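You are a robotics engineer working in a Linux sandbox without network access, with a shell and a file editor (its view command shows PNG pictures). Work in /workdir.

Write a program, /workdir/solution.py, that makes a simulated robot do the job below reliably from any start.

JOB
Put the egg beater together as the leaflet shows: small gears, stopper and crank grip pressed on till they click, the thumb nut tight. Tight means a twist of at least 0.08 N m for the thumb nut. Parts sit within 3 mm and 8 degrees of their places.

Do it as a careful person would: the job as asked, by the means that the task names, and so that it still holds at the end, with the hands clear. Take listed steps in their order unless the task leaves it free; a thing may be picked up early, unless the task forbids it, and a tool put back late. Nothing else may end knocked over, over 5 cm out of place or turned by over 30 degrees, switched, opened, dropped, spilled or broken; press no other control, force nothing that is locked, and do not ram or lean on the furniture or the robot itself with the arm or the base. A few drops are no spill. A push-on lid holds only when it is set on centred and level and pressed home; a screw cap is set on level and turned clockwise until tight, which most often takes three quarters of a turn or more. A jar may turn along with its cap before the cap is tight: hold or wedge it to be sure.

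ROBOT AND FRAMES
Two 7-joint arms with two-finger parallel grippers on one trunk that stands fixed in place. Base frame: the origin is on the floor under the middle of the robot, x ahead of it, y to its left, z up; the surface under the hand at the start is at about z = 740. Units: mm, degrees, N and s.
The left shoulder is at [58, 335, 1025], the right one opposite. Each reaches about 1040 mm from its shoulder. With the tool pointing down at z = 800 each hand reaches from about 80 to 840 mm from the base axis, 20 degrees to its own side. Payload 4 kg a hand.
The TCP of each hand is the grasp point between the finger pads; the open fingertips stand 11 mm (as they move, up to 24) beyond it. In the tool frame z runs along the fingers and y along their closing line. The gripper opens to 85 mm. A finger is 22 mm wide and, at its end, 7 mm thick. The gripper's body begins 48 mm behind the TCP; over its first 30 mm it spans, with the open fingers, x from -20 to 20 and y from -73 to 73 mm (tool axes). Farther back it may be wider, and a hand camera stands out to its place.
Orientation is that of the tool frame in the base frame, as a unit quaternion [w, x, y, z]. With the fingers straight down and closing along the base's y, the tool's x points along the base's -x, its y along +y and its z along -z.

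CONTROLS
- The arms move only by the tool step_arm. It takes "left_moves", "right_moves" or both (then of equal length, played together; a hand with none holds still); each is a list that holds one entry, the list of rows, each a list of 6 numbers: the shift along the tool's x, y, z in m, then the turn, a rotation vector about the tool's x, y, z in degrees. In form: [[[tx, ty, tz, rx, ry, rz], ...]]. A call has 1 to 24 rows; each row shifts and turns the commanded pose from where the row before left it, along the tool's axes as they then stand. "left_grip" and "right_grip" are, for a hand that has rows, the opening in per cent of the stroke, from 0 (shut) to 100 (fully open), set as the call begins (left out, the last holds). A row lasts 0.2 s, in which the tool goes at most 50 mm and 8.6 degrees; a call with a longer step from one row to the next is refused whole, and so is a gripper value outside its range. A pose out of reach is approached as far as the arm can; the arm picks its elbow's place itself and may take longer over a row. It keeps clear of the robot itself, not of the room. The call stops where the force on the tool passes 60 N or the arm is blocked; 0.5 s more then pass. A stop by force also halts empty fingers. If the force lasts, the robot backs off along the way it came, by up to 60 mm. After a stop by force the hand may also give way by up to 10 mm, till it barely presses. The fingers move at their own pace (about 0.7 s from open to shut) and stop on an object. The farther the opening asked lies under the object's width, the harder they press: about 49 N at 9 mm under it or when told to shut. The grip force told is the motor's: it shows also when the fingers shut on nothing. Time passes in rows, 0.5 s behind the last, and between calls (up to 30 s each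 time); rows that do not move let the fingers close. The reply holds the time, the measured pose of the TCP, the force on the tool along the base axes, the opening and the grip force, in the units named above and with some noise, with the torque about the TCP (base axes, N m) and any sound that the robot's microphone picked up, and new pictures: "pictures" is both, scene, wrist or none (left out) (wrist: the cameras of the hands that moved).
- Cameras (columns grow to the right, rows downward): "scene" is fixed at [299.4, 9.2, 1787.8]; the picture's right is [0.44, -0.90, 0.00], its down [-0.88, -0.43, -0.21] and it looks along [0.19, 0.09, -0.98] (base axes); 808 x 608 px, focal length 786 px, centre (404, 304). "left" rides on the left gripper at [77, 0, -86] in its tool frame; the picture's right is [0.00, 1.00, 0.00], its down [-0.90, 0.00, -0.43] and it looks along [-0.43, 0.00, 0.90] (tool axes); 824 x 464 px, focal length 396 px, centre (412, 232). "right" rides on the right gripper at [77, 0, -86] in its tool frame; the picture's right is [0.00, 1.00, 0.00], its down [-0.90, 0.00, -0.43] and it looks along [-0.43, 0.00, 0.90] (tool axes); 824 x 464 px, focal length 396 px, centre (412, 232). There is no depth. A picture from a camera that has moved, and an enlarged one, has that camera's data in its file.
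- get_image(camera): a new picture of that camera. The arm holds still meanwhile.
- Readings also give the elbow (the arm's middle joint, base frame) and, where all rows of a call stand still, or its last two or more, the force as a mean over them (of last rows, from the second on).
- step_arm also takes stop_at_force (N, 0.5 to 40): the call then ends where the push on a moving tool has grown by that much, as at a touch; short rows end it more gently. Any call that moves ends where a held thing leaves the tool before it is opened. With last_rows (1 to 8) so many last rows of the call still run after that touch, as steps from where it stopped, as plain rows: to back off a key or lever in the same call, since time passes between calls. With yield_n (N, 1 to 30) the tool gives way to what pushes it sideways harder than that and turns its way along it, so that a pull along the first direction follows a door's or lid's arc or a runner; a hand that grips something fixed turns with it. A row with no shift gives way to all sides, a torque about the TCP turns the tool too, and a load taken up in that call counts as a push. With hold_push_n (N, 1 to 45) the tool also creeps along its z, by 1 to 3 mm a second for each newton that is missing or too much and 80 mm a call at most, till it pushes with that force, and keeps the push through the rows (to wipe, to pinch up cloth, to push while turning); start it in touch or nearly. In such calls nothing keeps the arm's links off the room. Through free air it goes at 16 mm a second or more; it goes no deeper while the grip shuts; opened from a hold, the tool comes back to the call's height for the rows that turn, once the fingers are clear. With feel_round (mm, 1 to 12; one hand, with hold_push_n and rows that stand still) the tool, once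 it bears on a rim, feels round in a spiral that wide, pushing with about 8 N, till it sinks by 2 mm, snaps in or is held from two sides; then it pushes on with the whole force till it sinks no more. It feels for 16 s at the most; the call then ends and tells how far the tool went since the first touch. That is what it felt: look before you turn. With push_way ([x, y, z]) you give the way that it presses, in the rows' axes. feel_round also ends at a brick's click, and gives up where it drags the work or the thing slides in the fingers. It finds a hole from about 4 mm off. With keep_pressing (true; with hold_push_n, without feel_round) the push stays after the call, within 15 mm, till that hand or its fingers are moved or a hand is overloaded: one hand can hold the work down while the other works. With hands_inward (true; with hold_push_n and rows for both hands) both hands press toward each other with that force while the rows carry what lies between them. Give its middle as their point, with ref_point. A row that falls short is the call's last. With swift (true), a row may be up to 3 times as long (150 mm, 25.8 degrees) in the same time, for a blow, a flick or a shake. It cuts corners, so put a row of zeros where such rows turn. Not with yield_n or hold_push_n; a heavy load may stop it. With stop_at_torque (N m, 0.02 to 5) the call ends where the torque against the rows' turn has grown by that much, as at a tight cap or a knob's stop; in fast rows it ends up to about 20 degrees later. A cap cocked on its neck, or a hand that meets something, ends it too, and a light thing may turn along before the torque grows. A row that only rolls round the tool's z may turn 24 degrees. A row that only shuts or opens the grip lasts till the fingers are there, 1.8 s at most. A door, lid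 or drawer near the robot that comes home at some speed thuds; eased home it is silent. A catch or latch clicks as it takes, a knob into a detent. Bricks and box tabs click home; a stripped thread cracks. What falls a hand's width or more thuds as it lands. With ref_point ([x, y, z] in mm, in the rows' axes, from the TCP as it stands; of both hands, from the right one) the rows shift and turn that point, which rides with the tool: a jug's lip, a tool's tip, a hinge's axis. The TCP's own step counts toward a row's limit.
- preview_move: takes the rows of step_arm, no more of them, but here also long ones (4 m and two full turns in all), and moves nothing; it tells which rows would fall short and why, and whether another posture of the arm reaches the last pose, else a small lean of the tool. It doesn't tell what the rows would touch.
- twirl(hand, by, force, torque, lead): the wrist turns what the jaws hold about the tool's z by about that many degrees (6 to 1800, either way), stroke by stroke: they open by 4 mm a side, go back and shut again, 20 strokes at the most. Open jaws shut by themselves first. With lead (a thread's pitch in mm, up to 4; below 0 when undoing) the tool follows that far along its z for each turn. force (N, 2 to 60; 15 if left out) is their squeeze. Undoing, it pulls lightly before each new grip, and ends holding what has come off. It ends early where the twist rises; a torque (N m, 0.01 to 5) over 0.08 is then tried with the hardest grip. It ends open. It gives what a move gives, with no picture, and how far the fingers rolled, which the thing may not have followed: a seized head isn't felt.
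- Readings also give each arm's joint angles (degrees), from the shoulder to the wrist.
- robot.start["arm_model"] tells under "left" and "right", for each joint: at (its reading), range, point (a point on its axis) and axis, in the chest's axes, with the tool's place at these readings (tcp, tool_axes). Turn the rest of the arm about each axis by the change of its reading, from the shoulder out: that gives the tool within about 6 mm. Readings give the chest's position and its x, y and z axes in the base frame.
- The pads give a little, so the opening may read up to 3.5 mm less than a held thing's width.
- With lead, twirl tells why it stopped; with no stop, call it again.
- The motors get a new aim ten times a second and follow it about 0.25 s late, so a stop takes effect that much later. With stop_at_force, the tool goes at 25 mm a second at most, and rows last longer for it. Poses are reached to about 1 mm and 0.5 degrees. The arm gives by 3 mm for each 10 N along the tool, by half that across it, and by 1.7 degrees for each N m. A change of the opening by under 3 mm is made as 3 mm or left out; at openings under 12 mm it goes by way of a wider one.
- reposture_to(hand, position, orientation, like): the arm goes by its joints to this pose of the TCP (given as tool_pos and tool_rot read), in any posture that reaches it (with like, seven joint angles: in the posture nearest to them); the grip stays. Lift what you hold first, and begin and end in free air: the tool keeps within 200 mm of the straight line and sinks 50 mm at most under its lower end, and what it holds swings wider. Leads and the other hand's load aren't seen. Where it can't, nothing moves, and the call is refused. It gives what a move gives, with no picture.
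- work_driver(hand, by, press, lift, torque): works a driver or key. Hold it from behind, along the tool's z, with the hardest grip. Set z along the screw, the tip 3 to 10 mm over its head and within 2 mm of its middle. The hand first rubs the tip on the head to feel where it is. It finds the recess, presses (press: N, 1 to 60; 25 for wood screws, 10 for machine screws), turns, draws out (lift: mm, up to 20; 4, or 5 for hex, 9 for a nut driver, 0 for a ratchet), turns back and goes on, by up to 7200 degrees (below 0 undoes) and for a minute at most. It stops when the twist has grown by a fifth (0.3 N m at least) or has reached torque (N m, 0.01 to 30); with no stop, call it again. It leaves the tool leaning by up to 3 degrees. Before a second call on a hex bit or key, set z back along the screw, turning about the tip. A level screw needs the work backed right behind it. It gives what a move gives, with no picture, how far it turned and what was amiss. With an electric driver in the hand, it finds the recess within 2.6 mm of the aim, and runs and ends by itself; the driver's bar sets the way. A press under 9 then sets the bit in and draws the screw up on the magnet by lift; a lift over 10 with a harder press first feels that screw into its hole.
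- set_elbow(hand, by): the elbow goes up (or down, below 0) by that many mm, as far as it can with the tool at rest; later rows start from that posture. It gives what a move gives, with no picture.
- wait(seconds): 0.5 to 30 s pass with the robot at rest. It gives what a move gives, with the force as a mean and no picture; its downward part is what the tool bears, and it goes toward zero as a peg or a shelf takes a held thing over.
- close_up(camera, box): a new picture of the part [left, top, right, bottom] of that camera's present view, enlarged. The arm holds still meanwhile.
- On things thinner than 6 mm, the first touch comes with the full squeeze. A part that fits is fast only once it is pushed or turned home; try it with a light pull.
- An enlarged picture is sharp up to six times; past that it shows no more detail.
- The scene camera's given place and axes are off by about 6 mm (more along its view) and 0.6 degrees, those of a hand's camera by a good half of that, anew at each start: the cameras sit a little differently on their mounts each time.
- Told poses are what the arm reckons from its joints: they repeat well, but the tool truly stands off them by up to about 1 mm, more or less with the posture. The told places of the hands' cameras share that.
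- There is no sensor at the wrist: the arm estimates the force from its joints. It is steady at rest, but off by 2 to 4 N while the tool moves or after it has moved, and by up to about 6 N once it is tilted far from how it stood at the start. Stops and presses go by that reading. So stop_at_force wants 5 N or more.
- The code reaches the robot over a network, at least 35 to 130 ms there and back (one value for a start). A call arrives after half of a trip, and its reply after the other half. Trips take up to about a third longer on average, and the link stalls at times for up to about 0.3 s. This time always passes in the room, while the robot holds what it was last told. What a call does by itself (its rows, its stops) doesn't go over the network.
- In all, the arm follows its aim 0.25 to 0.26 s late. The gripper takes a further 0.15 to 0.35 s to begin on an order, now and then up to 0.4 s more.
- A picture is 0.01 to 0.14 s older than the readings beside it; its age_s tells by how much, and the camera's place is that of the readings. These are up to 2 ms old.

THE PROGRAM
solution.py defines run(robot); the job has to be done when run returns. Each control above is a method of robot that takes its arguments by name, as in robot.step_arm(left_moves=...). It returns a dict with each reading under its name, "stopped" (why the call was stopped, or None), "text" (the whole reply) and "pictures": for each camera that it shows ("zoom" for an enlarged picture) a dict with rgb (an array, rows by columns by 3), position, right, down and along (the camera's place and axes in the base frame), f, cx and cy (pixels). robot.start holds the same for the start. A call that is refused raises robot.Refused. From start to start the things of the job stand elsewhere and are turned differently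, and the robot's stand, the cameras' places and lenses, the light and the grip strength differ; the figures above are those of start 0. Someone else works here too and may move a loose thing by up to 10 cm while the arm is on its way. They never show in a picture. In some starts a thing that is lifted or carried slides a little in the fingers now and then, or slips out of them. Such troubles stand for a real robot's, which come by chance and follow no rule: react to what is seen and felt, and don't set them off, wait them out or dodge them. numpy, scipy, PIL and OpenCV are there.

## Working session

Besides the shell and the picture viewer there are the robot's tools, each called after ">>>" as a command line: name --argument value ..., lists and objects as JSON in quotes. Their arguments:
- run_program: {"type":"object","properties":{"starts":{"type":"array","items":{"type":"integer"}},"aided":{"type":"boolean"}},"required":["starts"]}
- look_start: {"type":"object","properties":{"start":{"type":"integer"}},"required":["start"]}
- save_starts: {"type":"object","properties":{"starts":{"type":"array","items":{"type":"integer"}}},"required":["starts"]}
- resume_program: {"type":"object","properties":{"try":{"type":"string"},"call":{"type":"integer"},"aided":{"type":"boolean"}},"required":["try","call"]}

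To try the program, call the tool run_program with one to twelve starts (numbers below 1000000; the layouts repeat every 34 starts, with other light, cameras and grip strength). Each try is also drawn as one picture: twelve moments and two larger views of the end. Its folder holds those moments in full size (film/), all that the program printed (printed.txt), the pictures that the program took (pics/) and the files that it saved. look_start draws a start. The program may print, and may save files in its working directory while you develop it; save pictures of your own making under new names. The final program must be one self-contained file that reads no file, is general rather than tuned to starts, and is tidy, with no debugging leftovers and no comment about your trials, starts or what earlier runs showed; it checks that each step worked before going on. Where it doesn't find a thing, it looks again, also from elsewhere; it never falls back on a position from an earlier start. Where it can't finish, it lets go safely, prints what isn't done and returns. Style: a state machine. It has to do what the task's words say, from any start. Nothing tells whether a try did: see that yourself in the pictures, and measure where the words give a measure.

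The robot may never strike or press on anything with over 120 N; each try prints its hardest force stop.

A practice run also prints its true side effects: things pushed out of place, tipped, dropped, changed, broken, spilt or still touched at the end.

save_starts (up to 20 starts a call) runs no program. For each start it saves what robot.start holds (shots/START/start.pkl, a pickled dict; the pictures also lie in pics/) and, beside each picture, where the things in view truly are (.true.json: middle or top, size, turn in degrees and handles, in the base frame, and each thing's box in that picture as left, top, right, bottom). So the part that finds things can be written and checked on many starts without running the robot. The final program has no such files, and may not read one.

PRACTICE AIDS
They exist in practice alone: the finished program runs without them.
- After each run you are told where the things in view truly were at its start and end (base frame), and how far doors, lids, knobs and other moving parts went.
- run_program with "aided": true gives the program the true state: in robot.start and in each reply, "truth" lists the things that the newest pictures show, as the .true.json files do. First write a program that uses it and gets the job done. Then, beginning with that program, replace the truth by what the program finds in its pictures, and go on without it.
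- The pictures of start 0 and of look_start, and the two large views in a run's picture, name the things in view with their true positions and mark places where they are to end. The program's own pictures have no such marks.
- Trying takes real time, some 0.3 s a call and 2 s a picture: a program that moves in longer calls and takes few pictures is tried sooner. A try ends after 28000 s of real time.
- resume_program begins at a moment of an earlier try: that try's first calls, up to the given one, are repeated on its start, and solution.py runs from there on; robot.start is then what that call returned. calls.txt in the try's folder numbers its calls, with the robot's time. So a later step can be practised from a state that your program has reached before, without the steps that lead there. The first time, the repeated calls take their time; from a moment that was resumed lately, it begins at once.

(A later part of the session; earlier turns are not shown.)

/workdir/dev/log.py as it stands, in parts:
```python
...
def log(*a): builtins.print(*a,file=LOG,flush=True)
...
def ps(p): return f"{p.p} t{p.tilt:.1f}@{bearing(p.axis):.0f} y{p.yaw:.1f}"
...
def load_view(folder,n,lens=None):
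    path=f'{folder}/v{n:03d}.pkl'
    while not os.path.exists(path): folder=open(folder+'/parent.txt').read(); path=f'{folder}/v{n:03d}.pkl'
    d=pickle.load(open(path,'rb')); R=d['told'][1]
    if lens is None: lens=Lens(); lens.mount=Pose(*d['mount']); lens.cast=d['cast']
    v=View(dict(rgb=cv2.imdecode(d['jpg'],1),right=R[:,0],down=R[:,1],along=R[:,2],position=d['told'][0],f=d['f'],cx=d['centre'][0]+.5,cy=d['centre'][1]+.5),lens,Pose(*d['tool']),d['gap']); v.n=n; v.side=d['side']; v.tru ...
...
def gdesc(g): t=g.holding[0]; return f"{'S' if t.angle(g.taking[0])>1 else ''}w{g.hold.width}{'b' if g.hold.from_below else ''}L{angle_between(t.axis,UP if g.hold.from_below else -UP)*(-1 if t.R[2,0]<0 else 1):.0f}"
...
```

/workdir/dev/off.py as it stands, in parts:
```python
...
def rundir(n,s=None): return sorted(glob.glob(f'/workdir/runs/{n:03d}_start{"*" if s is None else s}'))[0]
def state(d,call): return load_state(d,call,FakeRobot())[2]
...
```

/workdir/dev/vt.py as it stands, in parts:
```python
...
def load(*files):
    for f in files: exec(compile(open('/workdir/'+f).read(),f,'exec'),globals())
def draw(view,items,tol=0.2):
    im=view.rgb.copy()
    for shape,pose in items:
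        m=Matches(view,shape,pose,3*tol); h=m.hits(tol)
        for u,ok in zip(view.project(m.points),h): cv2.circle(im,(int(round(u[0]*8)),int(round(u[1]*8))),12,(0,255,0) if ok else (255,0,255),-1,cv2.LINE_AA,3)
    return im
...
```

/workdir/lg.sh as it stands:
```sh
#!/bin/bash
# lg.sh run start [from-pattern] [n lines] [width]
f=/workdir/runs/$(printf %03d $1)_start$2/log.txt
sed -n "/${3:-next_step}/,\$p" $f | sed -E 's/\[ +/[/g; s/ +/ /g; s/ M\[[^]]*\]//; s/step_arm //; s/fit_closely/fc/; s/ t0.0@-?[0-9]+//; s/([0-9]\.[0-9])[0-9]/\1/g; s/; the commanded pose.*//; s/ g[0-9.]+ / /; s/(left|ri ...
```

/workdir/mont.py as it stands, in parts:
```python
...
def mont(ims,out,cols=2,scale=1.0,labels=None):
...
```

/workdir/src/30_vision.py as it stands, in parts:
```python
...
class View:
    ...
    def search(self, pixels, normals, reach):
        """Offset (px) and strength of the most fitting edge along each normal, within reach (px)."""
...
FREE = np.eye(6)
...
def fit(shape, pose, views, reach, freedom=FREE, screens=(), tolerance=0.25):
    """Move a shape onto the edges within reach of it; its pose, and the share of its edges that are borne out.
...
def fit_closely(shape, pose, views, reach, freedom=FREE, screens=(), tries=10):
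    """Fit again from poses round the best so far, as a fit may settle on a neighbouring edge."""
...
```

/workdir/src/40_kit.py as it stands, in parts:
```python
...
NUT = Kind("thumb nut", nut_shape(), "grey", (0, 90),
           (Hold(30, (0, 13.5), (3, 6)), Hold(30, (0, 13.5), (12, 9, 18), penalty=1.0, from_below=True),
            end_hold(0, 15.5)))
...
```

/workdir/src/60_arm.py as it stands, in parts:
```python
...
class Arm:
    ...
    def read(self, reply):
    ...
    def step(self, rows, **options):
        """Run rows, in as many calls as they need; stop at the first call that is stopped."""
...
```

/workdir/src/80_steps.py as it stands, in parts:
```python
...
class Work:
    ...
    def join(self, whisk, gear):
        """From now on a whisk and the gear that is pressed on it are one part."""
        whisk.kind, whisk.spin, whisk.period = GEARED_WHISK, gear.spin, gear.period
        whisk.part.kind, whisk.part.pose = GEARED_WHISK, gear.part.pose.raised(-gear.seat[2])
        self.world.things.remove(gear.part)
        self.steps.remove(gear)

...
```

```bash
cd /workdir; ./lg.sh 29 25 '== align @918' 60 190 | grep -v "^ #.*stop_at_f\|^ height" | head -40;  ./lg.sh 29 25 '== pick.*thumb nut' 100 190 | grep -v "^ #.*stop_at_f" | head -30; cat > /tmp/a.py <<'E'
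exec(open('/workdir/dev/off.py').read())
d=rundir(29,25)
V=[load_view(d,n) for n in (126,127,128,129,130,131)]
for v in V: print(v.n,[(t['name'],t['centre'],t.get('yaw'),t.get('tilt')) for t in v.truth if any(k in t['name'] for k in ('grip','deck','wheel'))], v.tool.p)
job=state(d,865)
for a in job.arms: print(a.side,a.lens.mount.p)
import os
print([f for f in sorted(os.listdir(d)) if f.startswith('s08') or f.startswith('s09')])
job=state(d,870)
th=[job.part,job.step.host.part,job.work.base]
for t in th: print(ps(t.pose))
mont([draw(v,[(t.shape,t.pose) for t in th],0.3) for v in V[:2]]+[v.rgb for v in V[2:]],'/workdir/v/a.png',2,0.8,[v.n for v in V])
E
python3 /tmp/a.py
```

```text
== align @918 t2441 crank grip pressed on 
 fc crank grip v128 f5 [547.9 -24.1 880.3 ] t6.1@-64 y-156.9 d[-2.1 2.9 0.9] a27.4 ok 0.8
 fc deck v129 f3 [544.0 -86. 833. ] y87.0 d[0.3 -1.2 0. ] a0.1 ok 1.0
 fit deck v129 f4 [544.0 -85.8 833.4] y87.0 d[-0.0 0.2 0.4] a0.0 ok 1.0
 fc crank wheel v129 f3 [544.6 -86.9 837.4] y78.4 d[0.8 -0.6 0. ] a6.0 ok 0.7
 #927 l {'g': 38.8} -> [555.4 -12.6 897.7] F[0.7 -6.1 -0.6] gap 32.9 
 #928 l {} -> [550.6 24.3 920.1] F[0.9 -5.3 -0.8] gap 32.9 heard: thud
== check @928 t2459 crank grip pressed on 
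 fc deck v130,131 f3 [543.8 -83.3 833. ] y86.4 d[-0.1 2.4 0. ] a0.6 ok 0.8
 fit deck v130,131 f4 [543.8 -83.2 833.5] y86.4 d[-0.0 0.1 0.5] a0.0 ok 0.8
 fc crank grip v130,131 f6 [557.8 -29.4 855.9] t16.2@-138 y-148.4 d[1.4 -1.3 0.1] a19.0 ok 0.3
 fc crank wheel v130,131 f3 [544.5 -84.2 837.5] y78.2 d[0.1 0.1 0. ] a0.3 ok 0.7
 recognise crank grip v132,133 0.2 [561.0 -23.1 851.4] t13.6@-164 y-151.8
== recover @942 t2483 crank grip pressed on TROUBLE the crank grip is not to be seen in its place at check:2332
== look_afresh @942 t2483 crank grip pressed on 
 find_large deck plate 1.0 [543.7 -83.6 833.5] y86.4
 fc deck v134,135 f3 [543.9 -83.7 833. ] y86.4 d[0.2 -0.0 0. ] a0.0 ok 0.9
 fit deck v134,135 f4 [543.7 -83.6 833.5] y86.4 d[-0.1 0.0 0.5] a0.0 ok 0.9
== take_stock @972 t2518 crank grip pressed on 
 find_large mat 0.8 [513.6 -89.1 740. ] y-1.1
 fit leaflet v136,137,138,139 f3 [753.3 26.3 740. ] y-4.7 d[-1.2 -0.2 0. ] a0.2 ok 0.9
 fit whisk stand v136,137,138,139 f3 [608.4 -323.3 748. ] y88.7 d[-0.1 0.9 0. ] a0.1 ok 0.9
 find_parts crank grip [('[505.9 77. 758.4] t72.3@-121 y-18.4', 0.7)]
 recognise crank grip v142,143 0.9 [506.5 77.9 756.7] t84.8@-124 y-29.8
== locate @981 t2534 crank grip pressed on 
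 recognise crank grip v144,145 1.0 [506.9 77.6 756.9] t84.7@-124 y-30.3
== pick @987 t2543 crank grip pressed on left cost 2.3 w34L90 relay True way [0. 0. 1.] tool-tilt 6
 #989 l {'g': 51.8} -> [499.4 69. 821.6] F[1.2 -1.3 0.3] gap 44.4 
 fc crank grip v146 f3 [506.8 77.8 756.9] t84.7@-124 y-30.3 d[-0.0 0.1 -0.0] a0.0 ok 0.9
 #993 l {'g': 0.0} -> [498.5 65.8 777. ] F[1.1 -1. 0.4] gap 34.0 
== lay_down @994 t2557 crank grip pressed on 
 fc crank grip v147 f5 [531.7 103.3 781.1] t85.9@90 y-177.8 d[-0.4 -0.3 0.1] a2.2 ok 0.8
 #1001 l {'g': 51.8} -> [534. 119. 777.3] F[1.8 -0.1 -1.6] gap 43.9 
== locate @1002 t2579 crank grip pressed on 
 recognise crank grip v148,149 0.9 [533.2 103.4 756.6] t84.7@90 y0.1
== pick @1008 t2585 crank grip pressed on left cost 4.1 w23L-40 relay False way [0. 0. 1.] tool-tilt 45
 #1010 l {'g': 38.8} -> [529.8 180.6 806.9] F[1.9 -5.4 0.1] gap 33.1 
 fc crank grip v150 f3 [533.4 102.5 756.9 ] t84.7@90 y0.1 d[0.2 -0.8 0.0] a0.0 ok 0.9
 #1015 l {'g': 0.0} -> [532.6 147.6 774.9] F[0.8 -5. 0.1] gap 22.8 
== align @1019 t2603 crank grip pressed on 
== pick @518 t1403 thumb nut tight right cost 0.8 w30L10 relay False way [0. 0. 1.] tool-tilt 19
 #520 r {'g': 47.1} -> [315.9 -5.4 815.1] F[-0.6 -0.2 1. ] gap 40.5 
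 fc thumb nut v105 f3 [342.7 -5.8 747.2 ] t28.6@179 y-0.9 d[0.1 0.0 0.0] a0.0 ok 0.8
 #524 r {'g': 0.0} -> [330.5 -5.6 773. ] F[0.2 -0.8 0.3] gap 29.9 
== align @529 t1426 thumb nut tight 
 fc thumb nut v106 f5 [543.3 -87.1 889.5] t10.4@-73 y108.9 d[-1.0 0.4 5.8] a22.9 ok 0.5
 fc thumb nut v106 f5 [544.3 -87.5 886.2] t4.1@142 y86.7 d[-0.1 0.1 2.5] a4.5 ok 0.5
 fc deck v107 f3 [543.8 -87.5 833. ] y88.3 d[-0.3 0.2 0. ] a0.0 ok 1.0
 fit deck v107 f4 [543.8 -87.5 833. ] y88.3 d[0. -0. -0.] a0.0 ok 1.0
 height 12.8
 height 12.6
 height 12.6
 height 10.8
 height 11.1
 height 11.0
 height 10.9
 height 10.5
 height 11.5
 height 10.7
 height 10.6
 height 10.5
 height 10.9
 height 10.4
 height 10.5
 height 10.3
 height 11.8
 height 10.1
 height 10.2
 height 9.9
 height 12.2
126 [('gear deck', [545.0, -84.0, 848.0], 86.0, 0), ('crank wheel', [545.0, -65.0, 854.0], 91.0, 0), ('crank grip', [548.0, -26.0, 896.0], 74.0, 1)] [549.1 -10.2 923.1]
127 [('gear deck', [545.0, -84.0, 848.0], 86.0, 0), ('crank wheel', [545.0, -65.0, 854.0], 91.0, 0), ('crank grip', [548.0, -26.0, 896.0], 74.0, 1)] [549.1 -10.2 923.1]
128 [('gear deck', [545.0, -85.0, 848.0], 87.0, 0), ('crank wheel', [545.0, -67.0, 854.0], 92.0, 0), ('crank grip', [550.0, -25.0, 897.0], 81.0, 6)] [549.4 -10.5 923.7]
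129 [('gear deck', [545.0, -85.0, 848.0], 87.0, 0), ('crank wheel', [545.0, -67.0, 854.0], 92.0, 0), ('crank grip', [550.0, -25.0, 897.0], 81.0, 6)] [549.4 -10.5 923.7]
130 [('gear deck', [545.0, -85.0, 848.0], 87.0, 0), ('crank wheel', [545.0, -67.0, 854.0], 92.0, 0), ('crank grip', [498.0, 64.0, 758.0], 130.0, 85)] [535.  -22.7 958.4]
131 [('gear deck', [545.0, -85.0, 848.0], 87.0, 0), ('crank wheel', [545.0, -67.0, 854.0], 92.0, 0), ('crank grip', [498.0, 64.0, 758.0], 130.0, 85)] [549.2 -51.5 960.5]
left [ 2.19 -3.23  1.65]
right [ 0.32  3.82 -0.16]
['s0818.pkl', 's0826.pkl', 's0834.pkl', 's0841.pkl', 's0847.pkl', 's0853.pkl', 's0861.pkl', 's0865.pkl', 's0870.pkl', 's0916.pkl', 's0918.pkl', 's0923.pkl', 's0928.pkl', 's0942.pkl', 's0972.pkl', 's0981.pkl', 's0987.pkl', 's0994.pkl']
[547.21 -26.75 878.79] t0.6@-24 y169.0
[543.46 -85.2  837.2 ] t0.0@0 y84.3
[543.76 -84.73 833.2 ] t0.0@0 y86.9
```

View /workdir/v/a.png

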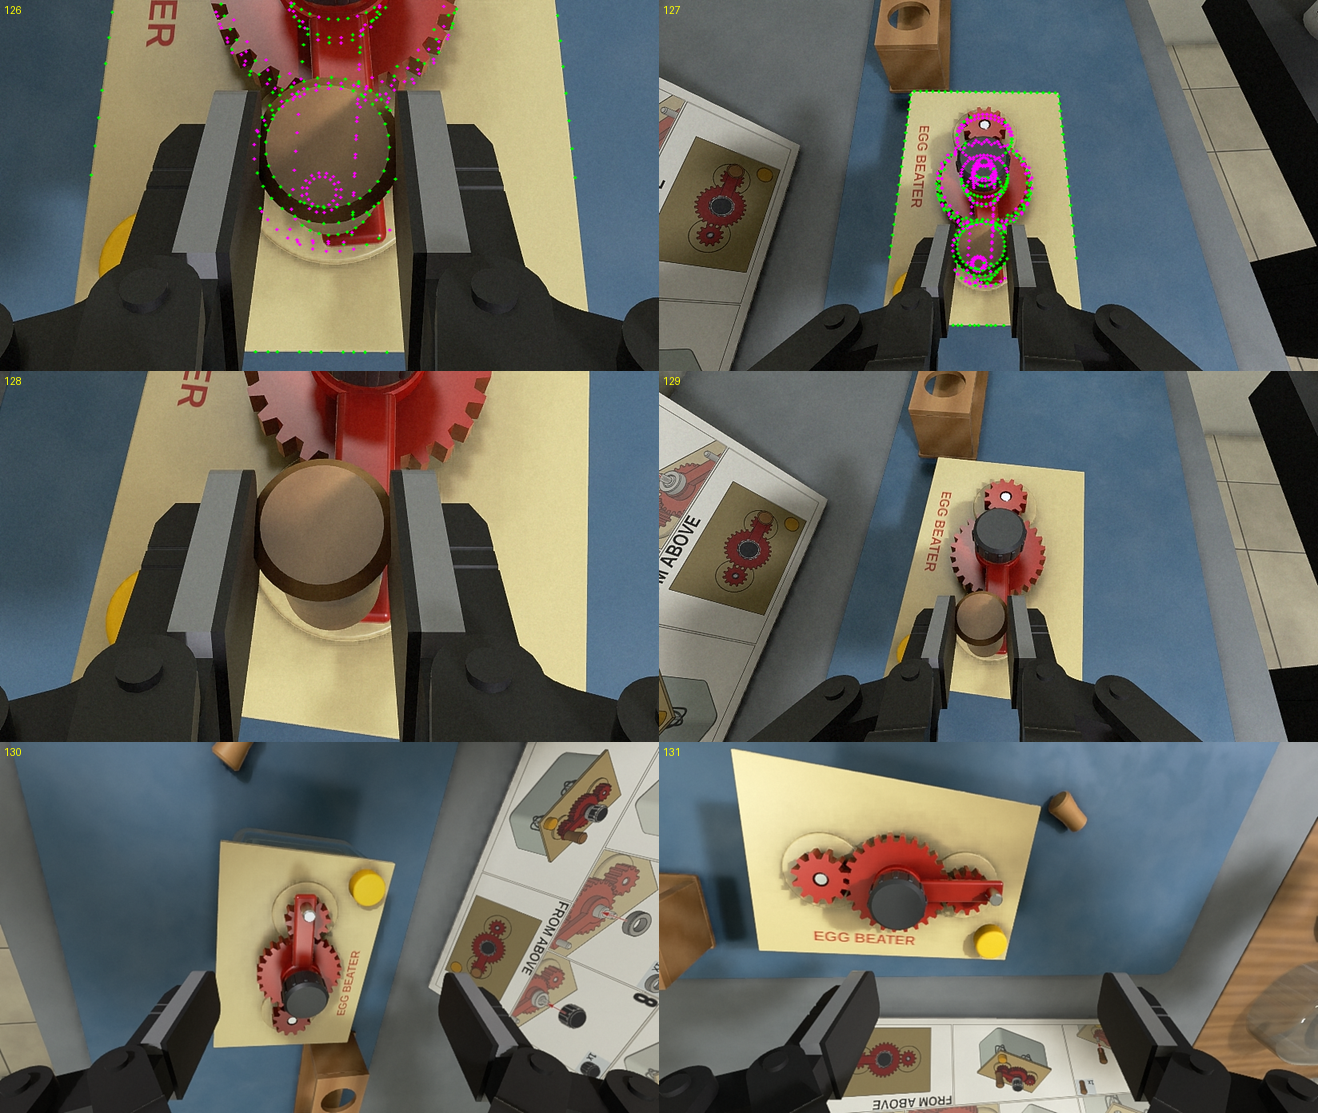

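```bash
cd /workdir; cat > /tmp/a.py <<'E'
exec(open('/workdir/dev/off.py').read())
import os
for s in (18,25,6,1,2,7,28,30,15):
    d=rundir(29,s)
    txt=open(d+'/log.txt').read()
    # map view -> state
    cur=''; where={}
    for l in txt.split('\n'):
        if l.startswith('== '): cur=l.split()[1][:5]+':'+' '.join(l.split()[4:6])[:9]
        for m in re.finditer(r' v([\d,]+) ',l):
            for n in m[1].split(','): where.setdefault(int(n),cur)
    out=[];last=None
    for f in sorted(glob.glob(d+'/v*.pkl')):
        n=int(f[-7:-4]); t=pickle.load(open(f,'rb')).get('truth') or []
        T={x['name']:x for x in t}
        if 'crank wheel' in T and 'gear deck' in T and T['crank wheel']['centre'][2]>850 and T['crank wheel']['centre'][2]<857:
            dy=(T['crank wheel']['yaw']-T['gear deck']['yaw']+90)%180-90
            g=[round((x['yaw']-T['gear deck']['yaw'])%30) for x in t if 'small gear' in x['name']]
            if last is None or abs(dy-last)>=2: out.append(f"v{n}({where.get(n,'')}) {dy:.0f} deck{T['gear deck']['yaw']:.0f} g{g}"); last=dy
            fin=(dy,g)
    print(s,' | '.join(out),'END',fin)
E
python3 /tmp/a.py; cat src/30_vision.py | sed -n '95,313p'
```

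```text
18 v102(check:crank whe) 0 deck155 g[15, 15] | v116(check:thumb nut) 3 deck154 g[9, 13] | v131(align:crank gri) 6 deck154 g[9, 15] END (5.0, [9, 16])
25 v94(check:crank whe) 0 deck88 g[14, 14] | v108(align:thumb nut) 3 deck88 g[23, 7] | v117(check:thumb nut) 5 deck86 g[18, 8] END (6.0, [17, 7])
6 v98(check:crank whe) 1 deck-93 g[16, 15] | v132(check:crank gri) 4 deck-94 g[16, 15] END (4.0, [16, 15])
1 v123(check:crank whe) 1 deck95 g[16, 14] | v127(locat:collar on) -2 deck94 g[22, 0] | v129(look_:collar on) 0 deck93 g[22, 28] | v185(check:crank gri) 2 deck93 g[23, 29] END (2.0, [23, 29])
2 v86(check:crank whe) 0 deck-6 g[16, 15] END (-1.0, [16, 16])
7 v106(check:crank whe) 0 deck88 g[16, 15] END (0.0, [18, 18])
28 v84(check:crank whe) 0 deck-87 g[12, 15] END (-1.0, [12, 17])
30 v90(check:crank whe) 0 deck64 g[16, 16] END (0.0, [17, 18])
15 v103(check:crank whe) 0 deck96 g[16, 16] | v129(check:thumb nut) 2 deck93 g[16, 16] | v140(check:crank gri) 0 deck93 g[16, 16] END (0.0, [16, 16])
        return self.raw_tints - self.lens.cast.astype(np.float32)

    def sample(self, picture, points):
        """A picture's values at those points that are in the frame and not behind the fingers."""
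        points = points[self.frames(points)]
        column, row = np.rint(self.project(points[~self.fingers_hide(points)])).astype(int).T
        return picture[row, column].astype(float)

    def level(self, n):
        """The picture at 1 / 2**n of its size, on a scale that evens out light and shade."""
        if not self.levels:
            self.levels.append(cv2.GaussianBlur(np.log(self.rgb.astype(np.float32) + 30.0), (0, 0), 0.8))
        while len(self.levels) <= n:
            self.levels.append(cv2.pyrDown(self.levels[-1]))
        return self.levels[n]

    @functools.lru_cache(maxsize=6)
    def edge_map(self, n, spread):
        """For each direction, how clearly an edge runs that way within spread of a pixel of level n."""
        slopes = [cv2.Sobel(self.level(n), cv2.CV_32F, *way, scale=0.25) for way in ((1, 0), (0, 1))]
        dx, dy = (cv2.transform(slope, GREY_AND_TINTS) for slope in slopes)
        xx, yy, xy = (cv2.transform(a * b, np.ones((1, 4))) for a, b in ((dx, dx), (dy, dy), (dx, dy)))
        strength = np.hypot(xx - yy, 2 * xy)
        strength /= strength + 0.06 ** 2
        normal = 0.5 * np.arctan2(2 * xy, xx - yy)
        layers = np.stack([cv2.GaussianBlur(
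            cv2.dilate(strength * cv2.pow(np.sin(normal - k * math.pi / DIRECTIONS), 12), disc(spread - 1)),
            (0, 0), 0.8) for k in range(DIRECTIONS)])
        layers -= 0.6 * layers.mean(axis=0)
        layers = np.rint(EDGE_UNIT * layers).astype(np.int8)
        layers[:, self.fingers[::2 ** n, ::2 ** n]] = UNSEEN
        return np.pad(layers, ((0, 0), (1, 1), (1, 1)), constant_values=UNSEEN)

    def edge_support(self, points, tangents, shifts, slack):
        """For each shift of some edge points, how much edge lies within slack (px), and how many of them show."""
        n = int(np.clip(math.floor(math.log2(max(slack, 1.0) / 1.5)), 0, 3))
        layers = self.edge_map(n, int(np.clip(round(slack / 2 ** n), 1, 6)))
        run = self.project(points + tangents) - self.project(points)
        layer = np.rint(np.arctan2(run[:, 1], run[:, 0]) * DIRECTIONS / np.pi).astype(np.int32) % DIRECTIONS
        _, height, width = layers.shape
        left, top = (float(centre) / 2 ** n + 1.5 for centre in self.centre)
        points = self.camera.local(points).T.astype(np.float32)
        support, shown = [], []
        for some in np.array_split((shifts @ self.camera.R).astype(np.float32), 1 + len(shifts) // 1500):
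            x, y, z = points[:, None] + some.T[..., None]
            zoom = self.f / 2 ** n / np.maximum(z, 1.0)
            column = np.clip(x * zoom + left, 0, width - 1).astype(np.int32)
            row = np.clip(y * zoom + top, 0, height - 1).astype(np.int32)
            answers = layers.take((layer * height + row) * width + column)
            seen = answers != UNSEEN
            support.append((answers * seen).sum(axis=1) / EDGE_UNIT)
            shown.append(seen.sum(axis=1))
        return np.concatenate(support), np.concatenate(shown)

    def search(self, pixels, normals, reach):
        """Offset (px) and strength of the most fitting edge along each normal, within reach (px)."""
        n = int(np.clip(math.ceil(math.log2(max(reach, 1.0) / 9.0)), 0, 4))
        span = int(max(3, math.ceil(reach / 2 ** n)))
        steps = np.arange(-span - 2, span + 3, dtype=np.float32)
        across = np.array([-2.0, -1.0, 0.0, 1.0, 2.0])
        tangents = normals[:, ::-1] * [1, -1]
        grid = (pixels[:, None, None] / 2 ** n + steps[:, None, None] * normals[:, None, None]
                + across[:, None] * tangents[:, None, None]).astype(np.float32)
        strips = cv2.remap(self.level(n), grid.reshape(len(pixels), -1, 2), None, cv2.INTER_LINEAR,
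                           borderMode=cv2.BORDER_REPLICATE)
        profile = strips.reshape(len(pixels), len(steps), len(across), 3).mean(axis=2)
        change = profile[:, 2:] - profile[:, :-2]
        grey = change.mean(axis=2, keepdims=True)
        slope = np.sqrt(grey[..., 0] ** 2 + 2.0 * ((change - grey) ** 2).sum(axis=2))
        before, here, after = slope[:, :-2], slope[:, 1:-1], slope[:, 2:]
        merit = np.where((here >= before) & (here > after), here / (here + 0.15), 0.0)
        merit *= np.exp(-0.5 * (steps[2:-2] / (0.7 * span)) ** 2)
        rows, best = np.arange(len(pixels)), merit.argmax(axis=1)
        a, b, c = before[rows, best], here[rows, best], after[rows, best]
        fine = np.clip(0.5 * (a - c) / np.minimum(a - 2 * b + c, -1e-6), -0.5, 0.5)
        return (steps[2:-2][best] + fine) * 2 ** n, np.where(merit[rows, best] > 0, b, 0.0)


class Matches:
    """A shape's visible edge points in one view, with how far off (mm) the picture's edges lie."""

    FAINT = 0.03

    def __init__(self, view, shape, pose, reach, screens=()):
        camera = view.camera
        points, tangents = shape.contour(pose.local(camera.p))
        points, tangents = pose.apply(points), tangents @ pose.R.T
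        planes = np.cross(unit(points - camera.p), tangents)
        keep = view.frames(points) & ~view.fingers_hide(points) & (np.linalg.norm(planes, axis=1) > 0.2)
        for other, place in screens:
            keep &= ~other.hides(place.local(points), place.local(camera.p))
        self.points, self.normals = points[keep], unit(planes[keep])
        self.offsets = self.strengths = np.zeros(0)
        self.pixel = 1.0
        if keep.any():
            flat = (self.normals @ camera.R)[:, :2]
            stretch = view.scale(self.points) / np.linalg.norm(flat, axis=1)
            self.pixel = 1.0 / float(np.median(stretch))
            found, self.strengths = view.search(view.project(self.points), unit(flat), reach / self.pixel)
            self.offsets = found / stretch
        self.reach = max(reach, 3.0 * self.pixel)

    def weights(self, left=None):
        left = self.offsets if left is None else left
        return (self.strengths / (self.strengths + 3 * self.FAINT) * (self.strengths > self.FAINT / 2)
                / (1.0 + (left / (0.3 * self.reach)) ** 2) ** 2)

    def hits(self, tolerance):
        return (np.abs(self.offsets) < max(tolerance, 1.2 * self.pixel)) & (self.strengths > self.FAINT)


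def motion_rows(points, normals, origin):
    """How the edge offsets answer a shift, and a turn about origin."""
    return np.hstack([normals, np.cross(points - origin, normals)])


def solve_edges(found, rows, stiffness, pull=0.0):
    """The step that best takes out the edge offsets, heeding stray ones less and less."""
    stacked, offsets = np.vstack(rows), np.concatenate([m.offsets for m in found])
    step = np.zeros(len(stiffness))
    for _ in range(3):
        w = np.concatenate([m.weights(m.offsets - r @ step) for m, r in zip(found, rows)])
        step = np.linalg.solve((stacked.T * w) @ stacked + stiffness, (stacked.T * w) @ offsets - pull)
    return step


FREE = np.eye(6)
UPRIGHT = FREE[:, [0, 1, 2, 5]]
LEVEL = FREE[:, [0, 1, 5]]


def across(view, pose):
    """The motions that one picture tells well: shifts across the line of sight, level ones by choice, and spin."""
    shifts = unit(frame(pose.p - view.camera.p)[:, :2].T * (1.0, 1.0, 0.1))
    return np.column_stack([(*shifts[0], 0, 0, 0), (*shifts[1], 0, 0, 0), (0, 0, 0, *pose.axis)])


def fit(shape, pose, views, reach, freedom=FREE, screens=(), tolerance=0.25):
    """Move a shape onto the edges within reach of it; its pose, and the share of its edges that are borne out.

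    Each view may sway a little from the others, as the arm stands off its told pose.
    """
    tolerance = max([tolerance] + [0.8 / float(view.scale(pose.p)) for view in views[:1]])
    count, own = len(views), freedom.shape[1]
    sway = np.zeros((count, 3))
    for reach in np.geomspace(max(reach, 1.5 * tolerance), 1.5 * tolerance, 7):
        found = [Matches(view, shape, pose.shifted(off), reach, screens) for view, off in zip(views, sway)]
        if sum(len(m.points) for m in found) < 12:
            return pose, 0.0
        rows = [np.hstack([motion_rows(m.points, m.normals, pose.p) @ freedom, np.kron(pick, m.normals)])
                for m, pick in zip(found, np.eye(count))]
        spring = 25.0 * reach ** 2 if count > 1 else 1e6
        stiffness = np.diag(np.concatenate([(0.02, 0.02, 0.02, 5, 5, 5) @ freedom ** 2, np.full(3 * count, spring)]))
        step = solve_edges(found, rows, stiffness, np.concatenate([np.zeros(own), spring * sway.ravel()]))
        pose, sway = pose.nudged(freedom @ step[:own]), sway + step[own:].reshape(count, 3)
    hits = np.concatenate([Matches(view, shape, pose.shifted(off), 3 * tolerance, screens).hits(tolerance)
                           for view, off in zip(views, sway)])
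    return pose, float(hits.sum()) / max(len(hits), 30)


def fit_closely(shape, pose, views, reach, freedom=FREE, screens=(), tries=10):
    """Fit again from poses round the best so far, as a fit may settle on a neighbouring edge."""
    chance = np.random.default_rng(0)
    spread = 0.45 * reach * np.repeat([1.0, 1.3 / shape.radius], 3)
    best, vain = fit(shape, pose, views, 0.4 * reach, freedom, screens), 0
    if best[1] < 0.9:
        best = max(best, fit(shape, pose, views, reach, freedom, screens), key=lambda result: result[1])
    while vain < tries and best[1] < 0.9:
        start = best[0].nudged(spread * (freedom @ chance.normal(size=freedom.shape[1])))
        found = fit(shape, start, views, 0.7 * reach, freedom, screens)
        vain = 0 if found[1] > best[1] + 0.02 else vain + 1
        best = max(best, found, key=lambda result: result[1])
    return best


def scan(shape, poses, shifts, views, slack, keep=4, screens=()):
    """Try each pose at each shift against the pictures' edges; the best few that differ, best first."""
    support, shown = np.zeros((2, len(poses), len(shifts)), np.float32)
    most = np.zeros((len(poses), 1))
    for view, (k, pose) in itertools.product(views, enumerate(poses)):
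        eye = view.camera.p
        points, tangents = shape.contour(pose.local(eye), 150)
        points, tangents = pose.apply(points), tangents @ pose.R.T
        for other, place in screens:
            free = ~other.hides(place.local(points), place.local(eye))
            points, tangents = points[free], tangents[free]
        if len(points):
            answer = view.edge_support(points, tangents, shifts, slack * float(view.scale(poses[0].p)))
            support[k], shown[k], most[k] = support[k] + answer[0], shown[k] + answer[1], max(most[k, 0], len(points))
    ranked = []
    for pose, scores in zip(poses, support / (shown + 0.4 * most + 10)):
        for _ in range(max(2, keep // len(poses))):
            best = int(scores.argmax())
            ranked.append((scores[best], pose.shifted(shifts[best])))
            scores[np.linalg.norm(shifts - shifts[best], axis=1) < 4 * slack] = -np.inf
    found = []
    for _, pose in sorted(ranked, key=lambda item: -item[0]):
        if len(found) < keep and not any(shape.alike(pose, other, 4 * slack) for other in found):
            found.append(pose)
    return found


def level_shifts(reach_x, reach_y, step):
    x, y = (step * np.arange(-round(reach / step), round(reach / step) + 1) for reach in (reach_x, reach_y))
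    return np.stack(np.meshgrid(x, y, [0.0]), axis=-1).reshape(-1, 3)


def calibrate(shape, pose, views):
    """Correct the mount of the camera that took these views of one thing, which stands level at a known height."""
    lens = views[0].lens
    stiffness = np.diag([0.01, 0.01, 1.0, 0.05, 0.05, 0.05, 2e3, 2e3, 2e3])
    for reach in np.geomspace(16.0, 0.7, 16):
        found = [Matches(view, shape, pose, reach) for view in views]
        rows = [np.hstack([motion_rows(m.points, m.normals, pose.p) @ LEVEL,
                           -motion_rows(view.told.local(m.points), m.normals @ view.told.R, lens.mount.p)])
                for view, m in zip(views, found)]
        step = solve_edges(found, rows, stiffness)
        pose, lens.mount = pose.nudged(LEVEL @ step[:3]), lens.mount.nudged(step[3:])
    return fit(shape, pose, views, 2.0, LEVEL)
```

```bash
cd /workdir; cat > /tmp/a.py <<'E'
exec(open('/workdir/dev/off.py').read())
import os
ims=[];labels=[]
for d in sorted(glob.glob('/workdir/runs/029_*')+glob.glob('/workdir/runs/024_*')):
    txt=open(d+'/log.txt').read()
    m=re.search(r'== align @(\d+) t\d+ thumb nut.*\n +fit_closely thumb nut v(\d+)',txt)
    if not m: continue
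    try: job=state(d,int(m[1]))
    except Exception as e: print(d,'nostate',repr(e)[:60]); continue
    arm=job.arm; v=load_view(d,int(m[2]),arm.lens)
    prior=arm.tool@arm.load.pose
    freedom = np.column_stack([FREE[:, :3], (0, 0, 0, *arm.tool.R[:, 1]), (0, 0, 0, *prior.axis)])
    r=[fit(NUT.shape,prior,[v],x,freedom) for x in (0.8,1.5,3)]
    r.append(fit_closely(NUT.shape,prior,[v],2.0,freedom))
    print(d[-12:],gdesc(job.plan.grasp),' | '.join(f"{p.p-prior.p} t{p.tilt:.1f} {mm:.2f}" for p,mm in r))
    if d.endswith(('029_start45','029_start25','029_start7')):
        ims+=[draw(v,[(NUT.shape,r[0][0])],0.25)[:,200:640],draw(v,[(NUT.shape,r[-1][0])],0.25)[:,200:640],np.clip(255*(v.rgb[:,200:640]/255.)**0.5,0,255).astype(np.uint8)]
mont(ims,'/workdir/v/a.png',3,1.0,list(range(len(ims))))
E
python3 /tmp/a.py
```

```text
s/024_start0 w30L10 [ 0.33  0.79 -0.53] t0.4 0.80 | [ 0.33  0.77 -0.51] t0.4 0.79 | [ 0.32  0.7  -0.44] t0.6 0.82 | [ 0.32  0.78 -0.55] t0.4 0.85
/024_start16 w30L0 [-0.37 -0.29  1.47] t2.5 0.49 | [-0.44  0.06  1.82] t2.2 0.46 | [-0.42 -1.51  0.22] t0.4 0.89 | [-0.47 -1.38  0.37] t0.3 0.90
/024_start17 w30L0 [-1.21 -0.51  1.78] t1.2 0.59 | [ 1.08 -0.92 -0.9 ] t0.5 0.86 | [ 1.05 -0.92 -0.83] t0.5 0.84 | [ 1.17 -0.91 -1.  ] t0.5 0.89
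/024_start23 w30L0 [-0.3  -1.64  0.2 ] t3.5 0.53 | [-0.51 -0.7  -0.89] t0.1 0.89 | [-0.52 -0.73 -0.85] t0.1 0.88 | [-0.51 -0.69 -0.89] t0.1 0.89
/024_start26 w30L0 [ 0.71 -0.08 -0.62] t0.1 0.89 | [ 0.71 -0.09 -0.63] t0.1 0.90 | [ 0.71 -0.1  -0.63] t0.1 0.90 | [ 0.66 -0.09 -0.63] t0.2 0.90
/024_start31 w30L0 [-0.48  0.69 -0.19] t0.5 0.87 | [-0.47  0.69 -0.2 ] t0.5 0.88 | [-0.47  0.68 -0.19] t0.5 0.90 | [-0.5   0.68 -0.18] t0.6 0.91
s/024_start5 w30L0 [ 0.64 -0.66 -0.15] t0.5 0.90 | [ 0.65 -0.66 -0.15] t0.5 0.88 | [ 0.64 -0.66 -0.14] t0.5 0.87 | [ 0.64 -0.66 -0.15] t0.5 0.90
s/029_start1 w30L0 [-0.62 -0.16 -0.18] t0.3 0.88 | [-0.62 -0.16 -0.18] t0.3 0.87 | [-0.62 -0.16 -0.18] t0.3 0.88 | [-0.63 -0.14 -0.23] t0.3 0.90
/029_start15 w30L10 [-0.07  0.11 -0.02] t0.4 0.84 | [-0.07  0.13 -0.05] t0.4 0.83 | [-0.07  0.12 -0.04] t0.4 0.84 | [ 0.04  0.16 -0.07] t0.1 0.86
/029_start18 w30L0 [ 0.4  -0.68 -0.16] t1.0 0.91 | [ 0.39 -0.66 -0.21] t1.0 0.88 | [ 0.39 -0.66 -0.21] t1.0 0.89 | [ 0.4  -0.68 -0.16] t1.0 0.91
s/029_start2 w30L10 [1.11 0.05 1.82] t0.3 0.62 | [ 0.47  0.44 -0.36] t0.2 0.77 | [ 0.46  0.44 -0.37] t0.2 0.76 | [ 0.57  0.4  -0.19] t0.2 0.84
/029_start25 w30L10 [0.06 1.18 0.32] t6.0 0.36 | [-0.46  0.81  2.82] t8.5 0.41 | [-1.08  1.25  2.43] t9.2 0.43 | [-1.01  0.46  5.82] t10.4 0.56
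/029_start28 w30L10 [-0.12  0.01  0.59] t0.3 0.27 | [-0.99 -0.64 -0.04] t0.7 0.84 | [-0.98 -0.61  0.01] t0.7 0.85 | [-0.94 -0.67 -0.02] t0.8 0.88
/029_start30 w30L0 [0.47 1.01 0.18] t4.2 0.45 | [ 0.44  1.62 -0.16] t0.5 0.91 | [ 0.47  1.7  -0.24] t0.5 0.88 | [ 0.46  1.68 -0.22] t0.5 0.88
/029_start45 w30L20 [-0.06 -0.05 -0.94] t0.7 0.32 | [0.81 0.42 2.15] t0.9 0.40 | [2.32 1.06 5.32] t1.3 0.55 | [2.46 1.36 5.99] t6.0 0.65
s/029_start6 w30L10 [-0.03  0.39  1.46] t0.8 0.35 | [-0.93 -0.99 -0.05] t0.5 0.85 | [-0.93 -0.94  0.01] t0.5 0.87 | [-0.92 -0.94  0.01] t0.5 0.88
s/029_start7 w30L0 [ 0.03  0.87 -0.63] t0.2 0.84 | [ 0.03  0.87 -0.62] t0.2 0.84 | [ 0.03  0.87 -0.62] t0.2 0.84 | [ 0.08  0.94 -0.72] t0.3 0.89
```

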